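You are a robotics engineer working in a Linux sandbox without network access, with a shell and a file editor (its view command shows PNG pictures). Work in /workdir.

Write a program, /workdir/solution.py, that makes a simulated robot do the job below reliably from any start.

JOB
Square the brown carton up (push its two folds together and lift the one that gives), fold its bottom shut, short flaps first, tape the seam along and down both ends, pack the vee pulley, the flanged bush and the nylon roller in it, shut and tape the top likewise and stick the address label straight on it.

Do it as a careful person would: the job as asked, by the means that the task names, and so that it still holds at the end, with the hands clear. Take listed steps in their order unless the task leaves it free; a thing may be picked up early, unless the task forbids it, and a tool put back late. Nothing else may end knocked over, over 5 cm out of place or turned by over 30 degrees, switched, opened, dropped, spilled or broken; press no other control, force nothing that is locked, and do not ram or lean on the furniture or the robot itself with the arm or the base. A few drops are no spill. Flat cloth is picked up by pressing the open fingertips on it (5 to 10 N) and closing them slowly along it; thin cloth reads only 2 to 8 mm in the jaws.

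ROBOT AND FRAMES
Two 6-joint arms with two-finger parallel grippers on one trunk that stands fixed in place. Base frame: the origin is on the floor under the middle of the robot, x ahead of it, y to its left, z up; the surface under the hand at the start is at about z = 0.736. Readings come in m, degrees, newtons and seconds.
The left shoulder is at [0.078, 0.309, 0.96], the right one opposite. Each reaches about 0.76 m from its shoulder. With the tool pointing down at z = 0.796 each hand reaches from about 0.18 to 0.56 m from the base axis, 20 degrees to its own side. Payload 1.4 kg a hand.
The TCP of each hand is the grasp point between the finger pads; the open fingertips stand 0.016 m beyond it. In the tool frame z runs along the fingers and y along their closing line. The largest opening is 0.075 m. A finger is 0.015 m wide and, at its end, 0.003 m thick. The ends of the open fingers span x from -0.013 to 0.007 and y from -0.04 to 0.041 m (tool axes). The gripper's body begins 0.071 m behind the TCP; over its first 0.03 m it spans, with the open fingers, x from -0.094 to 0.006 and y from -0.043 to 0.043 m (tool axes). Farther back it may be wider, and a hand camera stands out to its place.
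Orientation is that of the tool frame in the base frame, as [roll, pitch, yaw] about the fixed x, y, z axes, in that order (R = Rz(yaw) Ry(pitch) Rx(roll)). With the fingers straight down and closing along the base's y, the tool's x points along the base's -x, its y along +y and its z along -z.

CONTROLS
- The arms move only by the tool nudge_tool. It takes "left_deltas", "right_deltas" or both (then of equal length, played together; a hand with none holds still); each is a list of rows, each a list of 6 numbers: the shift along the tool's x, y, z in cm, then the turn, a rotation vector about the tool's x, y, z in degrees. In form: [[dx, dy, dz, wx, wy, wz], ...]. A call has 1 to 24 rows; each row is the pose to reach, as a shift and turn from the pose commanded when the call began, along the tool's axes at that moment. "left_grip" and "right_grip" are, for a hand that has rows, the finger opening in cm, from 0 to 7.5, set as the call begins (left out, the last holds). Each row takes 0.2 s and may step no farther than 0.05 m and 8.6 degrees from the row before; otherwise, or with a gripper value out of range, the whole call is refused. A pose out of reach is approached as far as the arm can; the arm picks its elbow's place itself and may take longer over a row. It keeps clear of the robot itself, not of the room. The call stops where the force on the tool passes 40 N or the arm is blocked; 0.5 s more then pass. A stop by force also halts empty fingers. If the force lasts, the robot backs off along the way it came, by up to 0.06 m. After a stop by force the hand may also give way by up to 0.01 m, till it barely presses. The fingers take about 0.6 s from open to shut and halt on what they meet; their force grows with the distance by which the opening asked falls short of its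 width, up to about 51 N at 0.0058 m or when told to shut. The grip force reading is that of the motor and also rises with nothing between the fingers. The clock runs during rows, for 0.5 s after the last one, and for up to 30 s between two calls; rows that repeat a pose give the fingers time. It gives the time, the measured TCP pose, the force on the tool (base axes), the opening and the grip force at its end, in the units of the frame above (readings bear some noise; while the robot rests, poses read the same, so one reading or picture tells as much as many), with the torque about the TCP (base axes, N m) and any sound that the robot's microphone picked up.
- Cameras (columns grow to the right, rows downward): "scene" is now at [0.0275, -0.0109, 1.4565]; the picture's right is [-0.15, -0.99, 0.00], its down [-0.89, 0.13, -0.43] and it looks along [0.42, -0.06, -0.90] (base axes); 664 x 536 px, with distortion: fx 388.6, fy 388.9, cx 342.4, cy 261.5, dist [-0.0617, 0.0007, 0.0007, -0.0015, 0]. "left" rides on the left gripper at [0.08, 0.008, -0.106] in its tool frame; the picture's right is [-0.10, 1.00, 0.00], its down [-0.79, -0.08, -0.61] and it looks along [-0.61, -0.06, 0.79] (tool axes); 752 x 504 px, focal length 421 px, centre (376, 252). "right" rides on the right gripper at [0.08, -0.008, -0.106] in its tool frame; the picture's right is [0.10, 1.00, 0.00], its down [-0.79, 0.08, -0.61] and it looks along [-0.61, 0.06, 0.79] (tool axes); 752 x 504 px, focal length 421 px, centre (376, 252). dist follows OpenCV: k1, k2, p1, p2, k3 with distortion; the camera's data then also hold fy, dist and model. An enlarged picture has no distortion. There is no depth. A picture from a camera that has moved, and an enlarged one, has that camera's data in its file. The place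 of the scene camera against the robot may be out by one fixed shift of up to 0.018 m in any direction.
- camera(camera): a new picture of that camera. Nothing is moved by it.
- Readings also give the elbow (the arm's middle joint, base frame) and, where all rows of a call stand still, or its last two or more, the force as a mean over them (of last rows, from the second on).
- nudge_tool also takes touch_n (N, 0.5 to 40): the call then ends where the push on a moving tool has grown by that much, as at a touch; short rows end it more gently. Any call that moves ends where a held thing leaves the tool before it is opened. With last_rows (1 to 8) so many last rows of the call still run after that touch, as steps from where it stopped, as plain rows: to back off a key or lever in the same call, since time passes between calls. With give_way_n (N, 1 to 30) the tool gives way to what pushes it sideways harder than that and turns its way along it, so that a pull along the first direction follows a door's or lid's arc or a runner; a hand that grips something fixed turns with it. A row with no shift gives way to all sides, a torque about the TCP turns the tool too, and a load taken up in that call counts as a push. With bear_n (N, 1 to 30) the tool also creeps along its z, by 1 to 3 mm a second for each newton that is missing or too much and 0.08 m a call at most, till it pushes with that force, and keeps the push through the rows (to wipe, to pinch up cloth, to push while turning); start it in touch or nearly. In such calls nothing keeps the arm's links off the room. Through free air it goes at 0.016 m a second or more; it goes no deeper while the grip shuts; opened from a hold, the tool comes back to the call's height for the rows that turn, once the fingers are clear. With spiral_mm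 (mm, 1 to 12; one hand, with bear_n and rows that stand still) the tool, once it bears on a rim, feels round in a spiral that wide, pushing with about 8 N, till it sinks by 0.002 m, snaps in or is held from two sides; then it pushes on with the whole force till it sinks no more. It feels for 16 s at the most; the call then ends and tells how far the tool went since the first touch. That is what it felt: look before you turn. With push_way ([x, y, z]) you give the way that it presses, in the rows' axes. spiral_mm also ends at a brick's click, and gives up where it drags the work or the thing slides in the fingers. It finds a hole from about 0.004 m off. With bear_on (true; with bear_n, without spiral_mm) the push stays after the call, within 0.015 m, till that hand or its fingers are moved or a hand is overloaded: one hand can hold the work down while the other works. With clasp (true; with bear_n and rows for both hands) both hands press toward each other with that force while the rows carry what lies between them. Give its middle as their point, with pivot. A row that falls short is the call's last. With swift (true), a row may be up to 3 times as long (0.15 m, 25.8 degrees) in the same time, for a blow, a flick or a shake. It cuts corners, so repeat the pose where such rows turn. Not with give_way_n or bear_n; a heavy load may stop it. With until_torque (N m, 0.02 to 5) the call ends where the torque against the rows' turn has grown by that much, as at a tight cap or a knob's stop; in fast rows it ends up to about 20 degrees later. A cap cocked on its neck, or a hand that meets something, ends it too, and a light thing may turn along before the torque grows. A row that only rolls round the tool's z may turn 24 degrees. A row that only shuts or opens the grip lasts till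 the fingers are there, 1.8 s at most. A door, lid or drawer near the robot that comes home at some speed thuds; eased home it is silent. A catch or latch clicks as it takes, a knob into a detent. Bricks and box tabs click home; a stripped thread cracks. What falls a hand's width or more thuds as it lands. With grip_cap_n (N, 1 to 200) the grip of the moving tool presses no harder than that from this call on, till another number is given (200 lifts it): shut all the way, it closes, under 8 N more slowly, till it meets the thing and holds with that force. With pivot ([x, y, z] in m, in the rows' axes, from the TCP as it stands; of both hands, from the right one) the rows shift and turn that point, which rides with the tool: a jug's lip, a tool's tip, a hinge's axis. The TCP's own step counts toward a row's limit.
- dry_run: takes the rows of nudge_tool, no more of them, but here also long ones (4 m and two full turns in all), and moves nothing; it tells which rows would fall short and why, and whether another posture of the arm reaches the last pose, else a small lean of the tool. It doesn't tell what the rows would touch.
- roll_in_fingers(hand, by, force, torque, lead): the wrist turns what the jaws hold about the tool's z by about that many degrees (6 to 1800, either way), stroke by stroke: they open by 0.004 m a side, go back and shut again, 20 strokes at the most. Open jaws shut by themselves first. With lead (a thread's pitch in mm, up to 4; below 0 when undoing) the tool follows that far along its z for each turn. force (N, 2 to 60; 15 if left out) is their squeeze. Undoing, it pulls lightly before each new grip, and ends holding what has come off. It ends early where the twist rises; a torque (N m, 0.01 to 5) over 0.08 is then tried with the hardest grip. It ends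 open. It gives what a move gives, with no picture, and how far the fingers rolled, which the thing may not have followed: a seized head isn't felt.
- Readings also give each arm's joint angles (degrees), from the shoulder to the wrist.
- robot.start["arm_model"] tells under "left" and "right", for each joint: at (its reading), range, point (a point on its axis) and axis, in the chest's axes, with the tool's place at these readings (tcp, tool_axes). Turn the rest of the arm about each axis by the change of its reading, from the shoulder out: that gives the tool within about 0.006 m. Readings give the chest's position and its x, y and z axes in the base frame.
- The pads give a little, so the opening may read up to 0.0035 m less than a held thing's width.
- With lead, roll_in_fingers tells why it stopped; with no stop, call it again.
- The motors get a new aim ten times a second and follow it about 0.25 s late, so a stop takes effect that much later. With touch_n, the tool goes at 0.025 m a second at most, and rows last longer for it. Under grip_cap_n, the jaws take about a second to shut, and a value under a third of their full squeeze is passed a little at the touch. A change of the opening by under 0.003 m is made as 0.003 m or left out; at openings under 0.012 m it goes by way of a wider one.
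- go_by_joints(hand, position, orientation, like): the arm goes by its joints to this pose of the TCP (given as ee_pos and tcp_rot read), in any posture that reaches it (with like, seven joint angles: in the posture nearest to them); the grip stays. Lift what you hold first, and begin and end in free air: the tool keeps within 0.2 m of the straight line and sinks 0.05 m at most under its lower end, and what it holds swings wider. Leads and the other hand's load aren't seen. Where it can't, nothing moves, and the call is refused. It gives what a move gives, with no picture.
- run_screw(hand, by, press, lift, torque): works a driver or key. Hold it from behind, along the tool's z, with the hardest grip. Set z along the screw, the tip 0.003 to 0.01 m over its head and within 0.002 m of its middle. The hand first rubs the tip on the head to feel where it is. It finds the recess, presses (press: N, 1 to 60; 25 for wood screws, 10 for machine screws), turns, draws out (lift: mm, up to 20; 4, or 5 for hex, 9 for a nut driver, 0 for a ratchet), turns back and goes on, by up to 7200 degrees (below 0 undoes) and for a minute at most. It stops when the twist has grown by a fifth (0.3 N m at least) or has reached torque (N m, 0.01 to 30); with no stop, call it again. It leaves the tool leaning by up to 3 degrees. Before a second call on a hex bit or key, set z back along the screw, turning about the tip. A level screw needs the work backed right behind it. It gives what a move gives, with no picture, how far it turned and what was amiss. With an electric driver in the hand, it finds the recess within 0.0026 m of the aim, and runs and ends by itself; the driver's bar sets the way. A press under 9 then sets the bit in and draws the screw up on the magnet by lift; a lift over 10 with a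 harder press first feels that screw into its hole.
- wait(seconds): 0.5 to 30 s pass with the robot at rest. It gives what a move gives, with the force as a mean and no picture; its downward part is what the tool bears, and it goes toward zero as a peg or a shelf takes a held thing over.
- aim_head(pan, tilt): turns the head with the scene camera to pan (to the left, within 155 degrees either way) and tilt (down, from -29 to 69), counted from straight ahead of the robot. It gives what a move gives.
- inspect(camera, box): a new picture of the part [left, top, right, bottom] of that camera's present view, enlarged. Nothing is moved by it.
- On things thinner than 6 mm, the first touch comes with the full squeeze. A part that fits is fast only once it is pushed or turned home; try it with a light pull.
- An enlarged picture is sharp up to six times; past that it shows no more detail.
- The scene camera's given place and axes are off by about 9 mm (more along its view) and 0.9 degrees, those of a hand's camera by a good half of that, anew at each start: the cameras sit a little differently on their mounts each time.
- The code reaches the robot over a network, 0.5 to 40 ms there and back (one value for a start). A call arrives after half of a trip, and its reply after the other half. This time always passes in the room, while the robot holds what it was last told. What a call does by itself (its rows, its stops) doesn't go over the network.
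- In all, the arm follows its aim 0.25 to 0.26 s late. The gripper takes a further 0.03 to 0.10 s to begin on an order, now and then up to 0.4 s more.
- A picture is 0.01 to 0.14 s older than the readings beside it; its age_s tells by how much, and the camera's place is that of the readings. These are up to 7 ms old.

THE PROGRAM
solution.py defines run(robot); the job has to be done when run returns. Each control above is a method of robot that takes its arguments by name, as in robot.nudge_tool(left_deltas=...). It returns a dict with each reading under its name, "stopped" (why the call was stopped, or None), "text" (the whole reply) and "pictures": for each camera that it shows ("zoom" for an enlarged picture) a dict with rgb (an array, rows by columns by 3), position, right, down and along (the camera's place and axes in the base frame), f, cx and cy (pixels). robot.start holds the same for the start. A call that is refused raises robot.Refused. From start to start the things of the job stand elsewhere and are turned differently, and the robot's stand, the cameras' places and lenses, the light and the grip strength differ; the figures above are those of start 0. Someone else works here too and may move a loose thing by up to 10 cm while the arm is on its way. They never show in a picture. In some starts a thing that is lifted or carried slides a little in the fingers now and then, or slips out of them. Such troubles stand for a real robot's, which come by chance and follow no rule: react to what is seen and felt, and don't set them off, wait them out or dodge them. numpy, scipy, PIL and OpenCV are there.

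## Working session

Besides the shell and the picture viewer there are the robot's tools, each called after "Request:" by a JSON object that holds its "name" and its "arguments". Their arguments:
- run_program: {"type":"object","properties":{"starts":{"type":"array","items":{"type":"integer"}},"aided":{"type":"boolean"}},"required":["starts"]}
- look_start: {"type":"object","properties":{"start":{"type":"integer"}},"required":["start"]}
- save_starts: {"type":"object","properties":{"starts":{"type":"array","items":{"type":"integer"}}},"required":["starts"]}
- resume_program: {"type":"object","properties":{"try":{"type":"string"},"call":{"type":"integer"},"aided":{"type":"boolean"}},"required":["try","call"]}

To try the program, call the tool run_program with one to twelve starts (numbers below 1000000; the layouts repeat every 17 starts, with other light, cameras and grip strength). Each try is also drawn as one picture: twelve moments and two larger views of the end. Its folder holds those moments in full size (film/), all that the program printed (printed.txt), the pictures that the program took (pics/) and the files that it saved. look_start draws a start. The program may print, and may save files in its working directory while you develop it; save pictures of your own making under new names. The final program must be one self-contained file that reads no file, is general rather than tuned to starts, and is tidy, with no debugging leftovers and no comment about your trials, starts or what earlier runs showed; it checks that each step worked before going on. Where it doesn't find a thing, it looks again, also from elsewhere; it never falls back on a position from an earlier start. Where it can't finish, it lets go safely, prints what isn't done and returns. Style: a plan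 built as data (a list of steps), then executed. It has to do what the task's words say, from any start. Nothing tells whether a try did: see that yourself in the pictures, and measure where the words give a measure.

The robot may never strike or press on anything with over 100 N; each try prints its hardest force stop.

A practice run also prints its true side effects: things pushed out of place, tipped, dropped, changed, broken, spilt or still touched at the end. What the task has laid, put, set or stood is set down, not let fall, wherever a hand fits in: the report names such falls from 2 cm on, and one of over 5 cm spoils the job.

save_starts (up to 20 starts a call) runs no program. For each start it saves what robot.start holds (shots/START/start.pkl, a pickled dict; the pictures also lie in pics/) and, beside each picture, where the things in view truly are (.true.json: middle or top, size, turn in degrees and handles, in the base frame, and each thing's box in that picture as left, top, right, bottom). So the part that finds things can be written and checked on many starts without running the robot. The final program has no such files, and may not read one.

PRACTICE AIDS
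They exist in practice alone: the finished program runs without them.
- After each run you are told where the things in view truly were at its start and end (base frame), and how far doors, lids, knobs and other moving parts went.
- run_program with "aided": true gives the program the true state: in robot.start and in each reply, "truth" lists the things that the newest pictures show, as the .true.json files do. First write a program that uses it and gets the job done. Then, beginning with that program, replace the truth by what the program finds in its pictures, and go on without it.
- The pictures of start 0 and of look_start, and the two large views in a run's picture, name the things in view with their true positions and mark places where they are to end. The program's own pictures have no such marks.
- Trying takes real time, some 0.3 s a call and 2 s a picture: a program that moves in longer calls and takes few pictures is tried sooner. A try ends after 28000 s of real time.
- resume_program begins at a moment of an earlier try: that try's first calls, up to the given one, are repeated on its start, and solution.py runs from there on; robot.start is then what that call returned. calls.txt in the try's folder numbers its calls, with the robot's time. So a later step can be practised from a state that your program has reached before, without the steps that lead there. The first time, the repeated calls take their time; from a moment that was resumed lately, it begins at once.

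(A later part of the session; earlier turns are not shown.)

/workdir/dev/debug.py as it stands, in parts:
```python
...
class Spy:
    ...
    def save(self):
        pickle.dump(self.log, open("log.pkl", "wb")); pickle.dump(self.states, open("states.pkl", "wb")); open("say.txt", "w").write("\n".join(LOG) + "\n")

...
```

Request:
{"name": "run_program", "arguments": {"starts": [0,1,2,3], "aided": true}}

```text
start 0: the program ran to its end; ended at 127 s after 84 calls; force stops 0; side effects: none; picture: runs/054_start0/film.png
truly, at the start (base frame, m): brown carton middle [0.361, -0.171, 0.738], turned -105.0 degrees; vee pulley middle [0.318, 0.02, 0.75], turned -1.0 degrees; brown carton inside top [0.32, -0.159, 0.814], turned -105.0 degrees; flanged bush middle [0.392, 0.043, 0.751], turned -118.0 degrees; nylon roller middle [0.286, 0.132, 0.752], turned 162.0 degrees; address label middle [0.454, 0.148, 0.811], turned -85.0 degrees; brown carton left bottom flap middle [0.289, -0.12, 0.744], turned to 0.0 degrees (shut 90.0, open 0.0); brown carton front bottom flap middle [0.278, -0.148, 0.738], turned to 0.0 degrees (shut 90.0, open 0.0); brown carton left wall middle [0.369, -0.142, 0.744], turned to 2.0 degrees (shut 90.0, open 0.0); top nut middle [0.36, 0.481, 0.743], turned 87.0 degrees; brown carton back bottom flap middle [0.238, -0.292, 0.747], turned to 0.0 degrees (shut 90.0, open 0.0); brown carton back wall middle [0.321, -0.315, 0.747], turned to 178.0 degrees (shut 90.0, open 0.0); die spring middle [0.463, 0.437, 0.761], turned -93.0 degrees; brown carton left top flap middle [0.448, -0.164, 0.744], turned to 0.0 degrees (shut 90.0, open 0.0); brown carton front top flap middle [0.444, -0.194, 0.738], turned to 0.0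 degrees (shut 90.0, open 0.0); brown carton back top flap middle [0.404, -0.338, 0.747], turned to 0.0 degrees (shut 90.0, open 0.0)
truly, at the end (base frame, m): brown carton middle [0.361, -0.171, 0.738], turned -105.0 degrees; vee pulley middle [0.318, 0.02, 0.75], turned -1.0 degrees; brown carton inside top [0.32, -0.159, 0.814], turned -105.0 degrees; flanged bush middle [0.392, 0.043, 0.751], turned -118.0 degrees; nylon roller middle [0.286, 0.132, 0.752], turned 162.0 degrees; address label middle [0.454, 0.148, 0.811], turned -85.0 degrees; top nut middle [0.36, 0.481, 0.743], turned 87.0 degrees; die spring middle [0.463, 0.437, 0.761], turned -93.0 degrees; red tape gun middle [0.387, -0.553, 0.765], turned 0.0 degrees; backing plate middle [0.459, 0.557, 0.746], turned -96.0 degrees; headed punch middle [0.556, 0.497, 0.773], turned -93.0 degrees; headed punch middle [0.559, 0.547, 0.773], turned -93.0 degrees; punch block middle [0.557, 0.522, 0.75], turned -93.0 degrees; brown carton back wall middle [0.321, -0.315, 0.747], turned to 178.0 degrees (shut 90.0, open 0.0); brown carton back bottom flap middle [0.238, -0.292, 0.747], turned to 0.0 degrees (shut 90.0, open 0.0); brown carton back top flap middle [0.404, -0.338, 0.747], turned to 0.0 degrees (shut 90.0, open 0.0)
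truly, parts that move: brown carton left bottom flap turns from 90 (shut) to 0 (open) degrees: 0 at the start, 0 to 0 on the way, 0 at the end; brown carton front bottom flap turns from 90 (shut) to 0 (open) degrees: 0 at the start, 0 to 0 on the way, 0 at the end; brown carton left wall turns from 90 (shut) to 0 (open) degrees: 2 at the start, 2 to 2 on the way, 2 at the end; brown carton back bottom flap turns from 90 (shut) to 0 (open) degrees: 0 at the start, 0 to 0 on the way, 0 at the end; brown carton back wall turns from 90 (shut) to 0 (open) degrees: 178 at the start, 178 to 178 on the way, 178 at the end; brown carton left top flap turns from 90 (shut) to 0 (open) degrees: 0 at the start, 0 to 0 on the way, 0 at the end; brown carton front top flap turns from 90 (shut) to 0 (open) degrees: 0 at the start, 0 to 0 on the way, 0 at the end; brown carton back top flap turns from 90 (shut) to 0 (open) degrees: 0 at the start, 0 to 0 on the way, 0 at the end
Could not find the things: the label is not to be seen.

start 1: the program ran to its end; ended at 133 s after 94 calls; force stops 0; side effects: none; picture: runs/054_start1/film.png
truly, at the start (base frame, m): brown carton middle [0.49, -0.159, 0.75], turned -65.0 degrees; vee pulley middle [0.414, 0.057, 0.762], turned 175.0 degrees; brown carton inside top [0.452, -0.177, 0.827], turned -65.0 degrees; flanged bush middle [0.535, 0.022, 0.763], turned -169.0 degrees; nylon roller middle [0.341, -0.032, 0.764], turned 177.0 degrees; address label middle [0.506, 0.164, 0.823], turned -95.0 degrees; brown carton left bottom flap middle [0.403, -0.167, 0.756], turned to 0.0 degrees (shut 90.0, open 0.0); brown carton front bottom flap middle [0.412, -0.196, 0.75], turned to 0.0 degrees (shut 90.0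, open 0.0); label feeder middle [0.539, 0.161, 0.786], turned -95.0 degrees; brown carton left wall middle [0.477, -0.132, 0.756], turned to 2.0 degrees (shut 90.0, open 0.0); brown carton back bottom flap middle [0.476, -0.331, 0.759], turned to 0.0 degrees (shut 90.0, open 0.0); brown carton left top flap middle [0.552, -0.097, 0.756], turned to 0.0 degrees (shut 90.0, open 0.0); brown carton front top flap middle [0.568, -0.122, 0.75], turned to 0.0 degrees (shut 90.0, open 0.0); brown carton back wall middle [0.554, -0.295, 0.759], turned to 178.0 degrees (shut 90.0, open 0.0); brown carton back top flap middle [0.632, -0.258, 0.759], turned to 0.0 degrees (shut 90.0, open 0.0)
truly, at the end (base frame, m): brown carton middle [0.49, -0.159, 0.75], turned -65.0 degrees; vee pulley middle [0.414, 0.057, 0.762], turned 175.0 degrees; brown carton inside top [0.452, -0.177, 0.827], turned -65.0 degrees; flanged bush middle [0.535, 0.022, 0.763], turned -169.0 degrees; nylon roller middle [0.341, -0.032, 0.764], turned 177.0 degrees; address label middle [0.506, 0.164, 0.823], turned -95.0 degrees; top nut middle [0.449, 0.536, 0.755], turned 88.0 degrees; die spring middle [0.553, 0.493, 0.773], turned -92.0 degrees; red tape gun middle [0.502, -0.59, 0.777], turned -2.0 degrees; strip guide middle [0.428, 0.692, 0.754], turned -86.0 degrees; backing plate middle [0.546, 0.614, 0.758], turned -95.0 degrees; brown carton back bottom flap middle [0.476, -0.331, 0.759], turned to 0.0 degrees (shut 90.0, open 0.0); headed punch middle [0.644, 0.556, 0.786], turned -92.0 degrees; label feeder middle [0.539, 0.161, 0.786], turned -95.0 degrees; headed punch middle [0.646, 0.606, 0.786], turned -92.0 degrees
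truly, parts that move: brown carton left bottom flap turns from 90 (shut) to 0 (open) degrees: 0 at the start, 0 to 0 on the way, 0 at the end; brown carton front bottom flap turns from 90 (shut) to 0 (open) degrees: 0 at the start, 0 to 0 on the way, 0 at the end; brown carton left wall turns from 90 (shut) to 0 (open) degrees: 2 at the start, 2 to 2 on the way, 2 at the end; brown carton back bottom flap turns from 90 (shut) to 0 (open) degrees: 0 at the start, 0 to 0 on the way, 0 at the end; brown carton left top flap turns from 90 (shut) to 0 (open) degrees: 0 at the start, 0 to 0 on the way, 0 at the end; brown carton front top flap turns from 90 (shut) to 0 (open) degrees: 0 at the start, 0 to 0 on the way, 0 at the end; brown carton back wall turns from 90 (shut) to 0 (open) degrees: 178 at the start, 178 to 178 on the way, 178 at the end; brown carton back top flap turns from 90 (shut) to 0 (open) degrees: 0 at the start, 0 to 0 on the way, 0 at the end

start 2: the program ran to its end; ended at 133 s after 94 calls; force stops 0; side effects: none; picture: runs/054_start2/film.png
truly, at the start (base frame, m): vee pulley middle [0.494, 0.066, 0.756], turned 146.0 degrees; brown carton inside top [0.399, -0.102, 0.82], turned -128.0 degrees; flanged bush middle [0.532, 0.156, 0.757], turned 103.0 degrees; nylon roller middle [0.389, 0.07, 0.758], turned -55.0 degrees; address label middle [0.642, 0.051, 0.817], turned -98.0 degrees; brown carton back wall middle [0.339, -0.245, 0.753], turned to 178.0 degrees (shut 90.0, open 0.0); brown carton back bottom flap middle [0.272, -0.192, 0.753], turned to 0.0 degrees (shut 90.0, open 0.0); brown carton back top flap middle [0.407, -0.299, 0.753], turned to 0.0 degrees (shut 90.0, open 0.0); brown carton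 front bottom flap middle [0.364, -0.074, 0.744], turned to 0.0 degrees (shut 90.0, open 0.0); brown carton left wall middle [0.451, -0.104, 0.75], turned to 2.0 degrees (shut 90.0, open 0.0); brown carton left bottom flap middle [0.386, -0.053, 0.75], turned to 0.0 degrees (shut 90.0, open 0.0); brown carton front top flap middle [0.5, -0.181, 0.744], turned to 0.0 degrees (shut 90.0, open 0.0); brown carton left top flap middle [0.516, -0.155, 0.75], turned to 0.0 degrees (shut 90.0, open 0.0); top nut middle [0.446, 0.558, 0.749], turned 84.0 degrees; red tape gun middle [0.4, -0.515, 0.771], turned 11.0 degrees; die spring middle [0.546, 0.507, 0.767], turned -96.0 degrees
truly, at the end (base frame, m): brown carton middle [0.432, -0.128, 0.744], turned -128.0 degrees; vee pulley middle [0.494, 0.066, 0.756], turned 146.0 degrees; brown carton inside top [0.399, -0.102, 0.82], turned -128.0 degrees; flanged bush middle [0.532, 0.156, 0.757], turned 103.0 degrees; nylon roller middle [0.389, 0.07, 0.758], turned -55.0 degrees; address label middle [0.642, 0.051, 0.817], turned -98.0 degrees; red tape gun middle [0.4, -0.515, 0.771], turned 11.0 degrees; top nut middle [0.446, 0.558, 0.749], turned 84.0 degrees; die spring middle [0.546, 0.507, 0.767], turned -96.0 degrees; brown carton back top flap middle [0.407, -0.299, 0.753], turned to 0.0 degrees (shut 90.0, open 0.0); brown carton back wall middle [0.339, -0.245, 0.753], turned to 178.0 degrees (shut 90.0, open 0.0); backing plate middle [0.549, 0.628, 0.752], turned -99.0 degrees; headed punch middle [0.643, 0.562, 0.779], turned -96.0 degrees; brown carton back bottom flap middle [0.272, -0.192, 0.753], turned to 0.0 degrees (shut 90.0, open 0.0)
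truly, parts that move: brown carton back wall turns from 90 (shut) to 0 (open) degrees: 178 at the start, 178 to 178 on the way, 178 at the end; brown carton back bottom flap turns from 90 (shut) to 0 (open) degrees: 0 at the start, 0 to 0 on the way, 0 at the end; brown carton back top flap turns from 90 (shut) to 0 (open) degrees: 0 at the start, 0 to 0 on the way, 0 at the end; brown carton front bottom flap turns from 90 (shut) to 0 (open) degrees: 0 at the start, 0 to 0 on the way, 0 at the end; brown carton left wall turns from 90 (shut) to 0 (open) degrees: 2 at the start, 2 to 2 on the way, 2 at the end; brown carton left bottom flap turns from 90 (shut) to 0 (open) degrees: 0 at the start, 0 to 0 on the way, 0 at the end; brown carton front top flap turns from 90 (shut) to 0 (open) degrees: 0 at the start, 0 to 0 on the way, 0 at the end; brown carton left top flap turns from 90 (shut) to 0 (open) degrees: 0 at the start, 0 to 0 on the way, 0 at the end

start 3: the program ran to its end; ended at 134 s after 94 calls; force stops 0; side effects: none; picture: runs/054_start3/film.png
truly, at the start (base frame, m): brown carton middle [0.385, -0.142, 0.735], turned -52.0 degrees; vee pulley middle [0.491, 0.166, 0.747], turned -12.0 degrees; brown carton inside top [0.352, -0.168, 0.811], turned -52.0 degrees; flanged bush middle [0.367, 0.164, 0.748], turned -21.0 degrees; nylon roller middle [0.445, 0.047, 0.749], turned -92.0 degrees; address label middle [0.592, 0.098, 0.808], turned -95.0 degrees; brown carton left bottom flap middle [0.302, -0.169, 0.741], turned to 0.0 degrees (shut 90.0, open 0.0); brown carton front bottom flap middle [0.317, -0.195, 0.735], turned to 0.0 degrees (shut 90.0, open 0.0); brown carton left wall middle [0.367, -0.118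, 0.741], turned to 2.0 degrees (shut 90.0, open 0.0); brown carton left top flap middle [0.432, -0.068, 0.741], turned to 0.0 degrees (shut 90.0, open 0.0); brown carton back bottom flap middle [0.409, -0.314, 0.744], turned to 0.0 degrees (shut 90.0, open 0.0); brown carton front top flap middle [0.454, -0.089, 0.735], turned to 0.0 degrees (shut 90.0, open 0.0); brown carton back wall middle [0.477, -0.261, 0.744], turned to 178.0 degrees (shut 90.0, open 0.0); brown carton back top flap middle [0.546, -0.208, 0.744], turned to 0.0 degrees (shut 90.0, open 0.0); label feeder middle [0.625, 0.095, 0.77], turned -95.0 degrees; die spring middle [0.504, 0.461, 0.758], turned -92.0 degrees
truly, at the end (base frame, m): brown carton middle [0.385, -0.142, 0.735], turned -52.0 degrees; vee pulley middle [0.491, 0.166, 0.747], turned -12.0 degrees; brown carton inside top [0.352, -0.168, 0.811], turned -52.0 degrees; flanged bush middle [0.367, 0.164, 0.748], turned -21.0 degrees; nylon roller middle [0.445, 0.047, 0.749], turned -92.0 degrees; address label middle [0.592, 0.098, 0.808], turned -95.0 degrees; top nut middle [0.4, 0.504, 0.74], turned 88.0 degrees; die spring middle [0.504, 0.461, 0.758], turned -92.0 degrees; backing plate middle [0.498, 0.581, 0.743], turned -95.0 degrees; brown carton back bottom flap middle [0.409, -0.314, 0.744], turned to 0.0 degrees (shut 90.0, open 0.0); strip guide middle [0.381, 0.66, 0.738], turned -86.0 degrees; headed punch middle [0.596, 0.523, 0.77], turned -92.0 degrees; headed punch middle [0.598, 0.573, 0.77], turned -92.0 degrees; punch block middle [0.597, 0.548, 0.747], turned -92.0 degrees; red tape gun middle [0.549, -0.606, 0.762], turned 6.0 degrees; brown carton front bottom flap middle [0.317, -0.195, 0.735], turned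 to 0.0 degrees (shut 90.0, open 0.0)
truly, parts that move: brown carton left bottom flap turns from 90 (shut) to 0 (open) degrees: 0 at the start, 0 to 0 on the way, 0 at the end; brown carton front bottom flap turns from 90 (shut) to 0 (open) degrees: 0 at the start, 0 to 0 on the way, 0 at the end; brown carton left wall turns from 90 (shut) to 0 (open) degrees: 2 at the start, 2 to 2 on the way, 2 at the end; brown carton left top flap turns from 90 (shut) to 0 (open) degrees: 0 at the start, 0 to 0 on the way, 0 at the end; brown carton back bottom flap turns from 90 (shut) to 0 (open) degrees: 0 at the start, 0 to 0 on the way, 0 at the end; brown carton front top flap turns from 90 (shut) to 0 (open) degrees: 0 at the start, 0 to 0 on the way, 0 at the end; brown carton back wall turns from 90 (shut) to 0 (open) degrees: 178 at the start, 178 to 178 on the way, 178 at the end; brown carton back top flap turns from 90 (shut) to 0 (open) degrees: 0 at the start, 0 to 0 on the way, 0 at the end
```

```bash
cd /workdir && for s in 0 1 2 3; do grep -v "==" runs/054_start$s/say.txt | cut -c1-130 | awk 'NR>1' | sed 's/see //' | tr '\n' '|'; echo; done; cat > dev/tile.py <<'EOF'
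#!/usr/bin/env python3
"""tile.py RUN[_START] cols scale [f] [call numbers or a-b ...] -> my/a.png ; f = fit pictures"""
import sys,glob,os
from PIL import Image,ImageDraw
os.path.exists("/workdir/my/a.png") and os.remove("/workdir/my/a.png")
n,_,st=sys.argv[1].partition('_')
n=max(int(x.split('_')[0]) for x in os.listdir('/workdir/runs')) if n=='last' else int(n)
run=sorted(glob.glob(f'/workdir/runs/{n:03d}_start{st or "*"}'))[0]
cols=int(sys.argv[2]);sc=float(sys.argv[3]); args=[a for a in sys.argv[4:] if a!='f']
num=lambda f:int(os.path.basename(f)[1:5])
fs={num(f):f for f in glob.glob(run+'/p[0-9]*.png')}
if 'f' in sys.argv: fs.update({num(f):f for f in glob.glob(run+'/p[0-9]*fit0.jpg')})
sel=[fs[k] for a in args or ['0-9999'] for k in sorted(fs) if int(a.split('-')[0])<=k<=int(a.split('-')[-1])]
ims=[Image.open(f) for f in sel]
w=int(max(i.size[0] for i in ims)*sc);h=int(max(i.size[1] for i in ims)*sc)
W=Image.new('RGB',(w*min(cols,len(ims)),h*((len(ims)+cols-1)//cols)))
for j,(f,im) in enumerate(zip(sel,ims)):
    im=im.resize((int(im.size[0]*sc),int(im.size[1]*sc)),Image.LANCZOS)
    d=ImageDraw.Draw(im);d.rectangle([0,0,62,12],fill='black');d.text((1,0),os.path.basename(f)[:-4],fill='yellow')
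    W.paste(im,((j%cols)*w,(j//cols)*h))
W.save('/workdir/my/a.png');print(run,len(sel),W.size)
EOF
dev/tile.py 54_0 1 1 f 84
```

```text
74 calib ties 17 med 0.16 tips [ 1.  -0.2 -0.7 -0.6  0.7 -0.8 -2.   0.5] max 4.0 table err -2|76 leaflet a=1.00 s=1.00 [ 0.572 -0.178  0.734] -1|80 carton a=0.94 s=0.99 [ 0.35  -0.239  0.741] az=-105 nz=90 th=4 [0 0 0 0] err [ 9  4 -2] 1.0 th 2 fl [0 0 0 0]|82 gun a=0.98 s=0.96 [ 0.406 -0.55   0.734] 1 err [19  3] 0.8|84 label a=0.06 s=1.00 [ 0.878 -0.085  0.734] -35 err [ 424 -233] -40.5|84 FAILED the label is not to be seen <- find_things see_label accept|
74 calib ties 18 med 0.2 tips [ 0.6 -0.4 -1.4 -0.3  1.   0.7 -0.7  0.6] max 2.3 table err 1|76 leaflet a=0.49 s=0.94 [ 0.724 -0.207  0.749] -5|80 carton a=0.95 s=0.99 [ 0.525 -0.228  0.755] az=-66 nz=90 th=4 [0 0 0 0]|82 gun a=0.98 s=0.96 [ 0.508 -0.593  0.749] -2 err [ 6 -3] 0.1|84 label a=0.97 s=1.00 [0.512 0.165 0.749] -6 err [6 1] -0.8|86 gun a=0.83 s=0.97 [ 0.507 -0.593  0.749] -3 err [ 5 -3] -0.5|88 label a=0.95 s=1.00 [0.51  0.165 0.749] -5 err [4 1] -0.3|90 vee pulley a=0.98 s=1.00 [0.417 0.057 0.749] 0 err [3 0] 0.0|92 flanged bush a=0.84 s=1.00 [0.54  0.022 0.749] 0 err [5 0] -0.0|94 nylon roller a=0.99 s=1.00 [ 0.344 -0.031  0.749] 0 err [3 1] 0.0|
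74 calib ties 18 med 0.24 tips [  2.   -0.9  -0.8  -1.2   3.5 -11.7  -1.6   1.5] max 3.7 table err 0|76 leaflet a=0.48 s=0.99 [ 0.614 -0.335  0.742] -7|80 carton a=0.96 s=0.99 [ 0.375 -0.189  0.749] az=-130 nz=90 th=4 [0 0 0 0] err [-11  -3   1] -2.1 th 2 fl [0 0 0 0]|82 gun a=0.99 s=0.96 [ 0.383 -0.52   0.742] 9 err [-17  -5] -2.3|84 label a=0.97 s=1.00 [0.64  0.043 0.742] -10 err [-2 -8] -1.7|86 gun a=0.82 s=0.97 [ 0.383 -0.519  0.742] 9 err [-17  -4] -1.8|88 label a=0.94 s=1.00 [0.637 0.043 0.742] -9 err [-5 -8] -1.1|90 vee pulley a=0.98 s=1.00 [0.488 0.062 0.742] 0 err [-6 -4] 0.0|92 flanged bush a=0.88 s=1.00 [0.529 0.152 0.742] 0 err [-3 -4] -0.0|94 nylon roller a=0.98 s=1.00 [0.383 0.068 0.742] 0 err [-6 -2] -0.0|
74 calib ties 18 med 0.19 tips [ 1.6 -0.6 -1.4 -0.   1.5  3.  -0.5  2.2] max 2.2 table err 1|76 leaflet a=0.93 s=1.00 [ 0.67  -0.265  0.734] 2|80 carton a=0.96 s=0.99 [ 0.421 -0.208  0.741] az=-53 nz=90 th=4 [0 0 0 0]|82 gun a=0.99 s=0.93 [ 0.54  -0.619  0.734] 5 err [ -9 -13] -0.7|84 label a=0.99 s=1.00 [0.589 0.093 0.734] -6 err [-3 -5] -0.7|86 gun a=0.86 s=0.96 [ 0.537 -0.619  0.734] 4 err [-12 -13] -1.7|88 label a=0.94 s=1.00 [0.586 0.092 0.734] -6 err [-6 -6] -0.9|90 vee pulley a=0.97 s=1.00 [0.485 0.161 0.734] 0 err [-6 -5] 0.0|92 flanged bush a=0.77 s=1.00 [0.36  0.159 0.734] 0 err [-7 -5] 0.0|94 nylon roller a=0.98 s=1.00 [0.437 0.043 0.734] 0 err [-8 -4] 0.0|
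/workdir/runs/054_start0 1 (664, 536)
```

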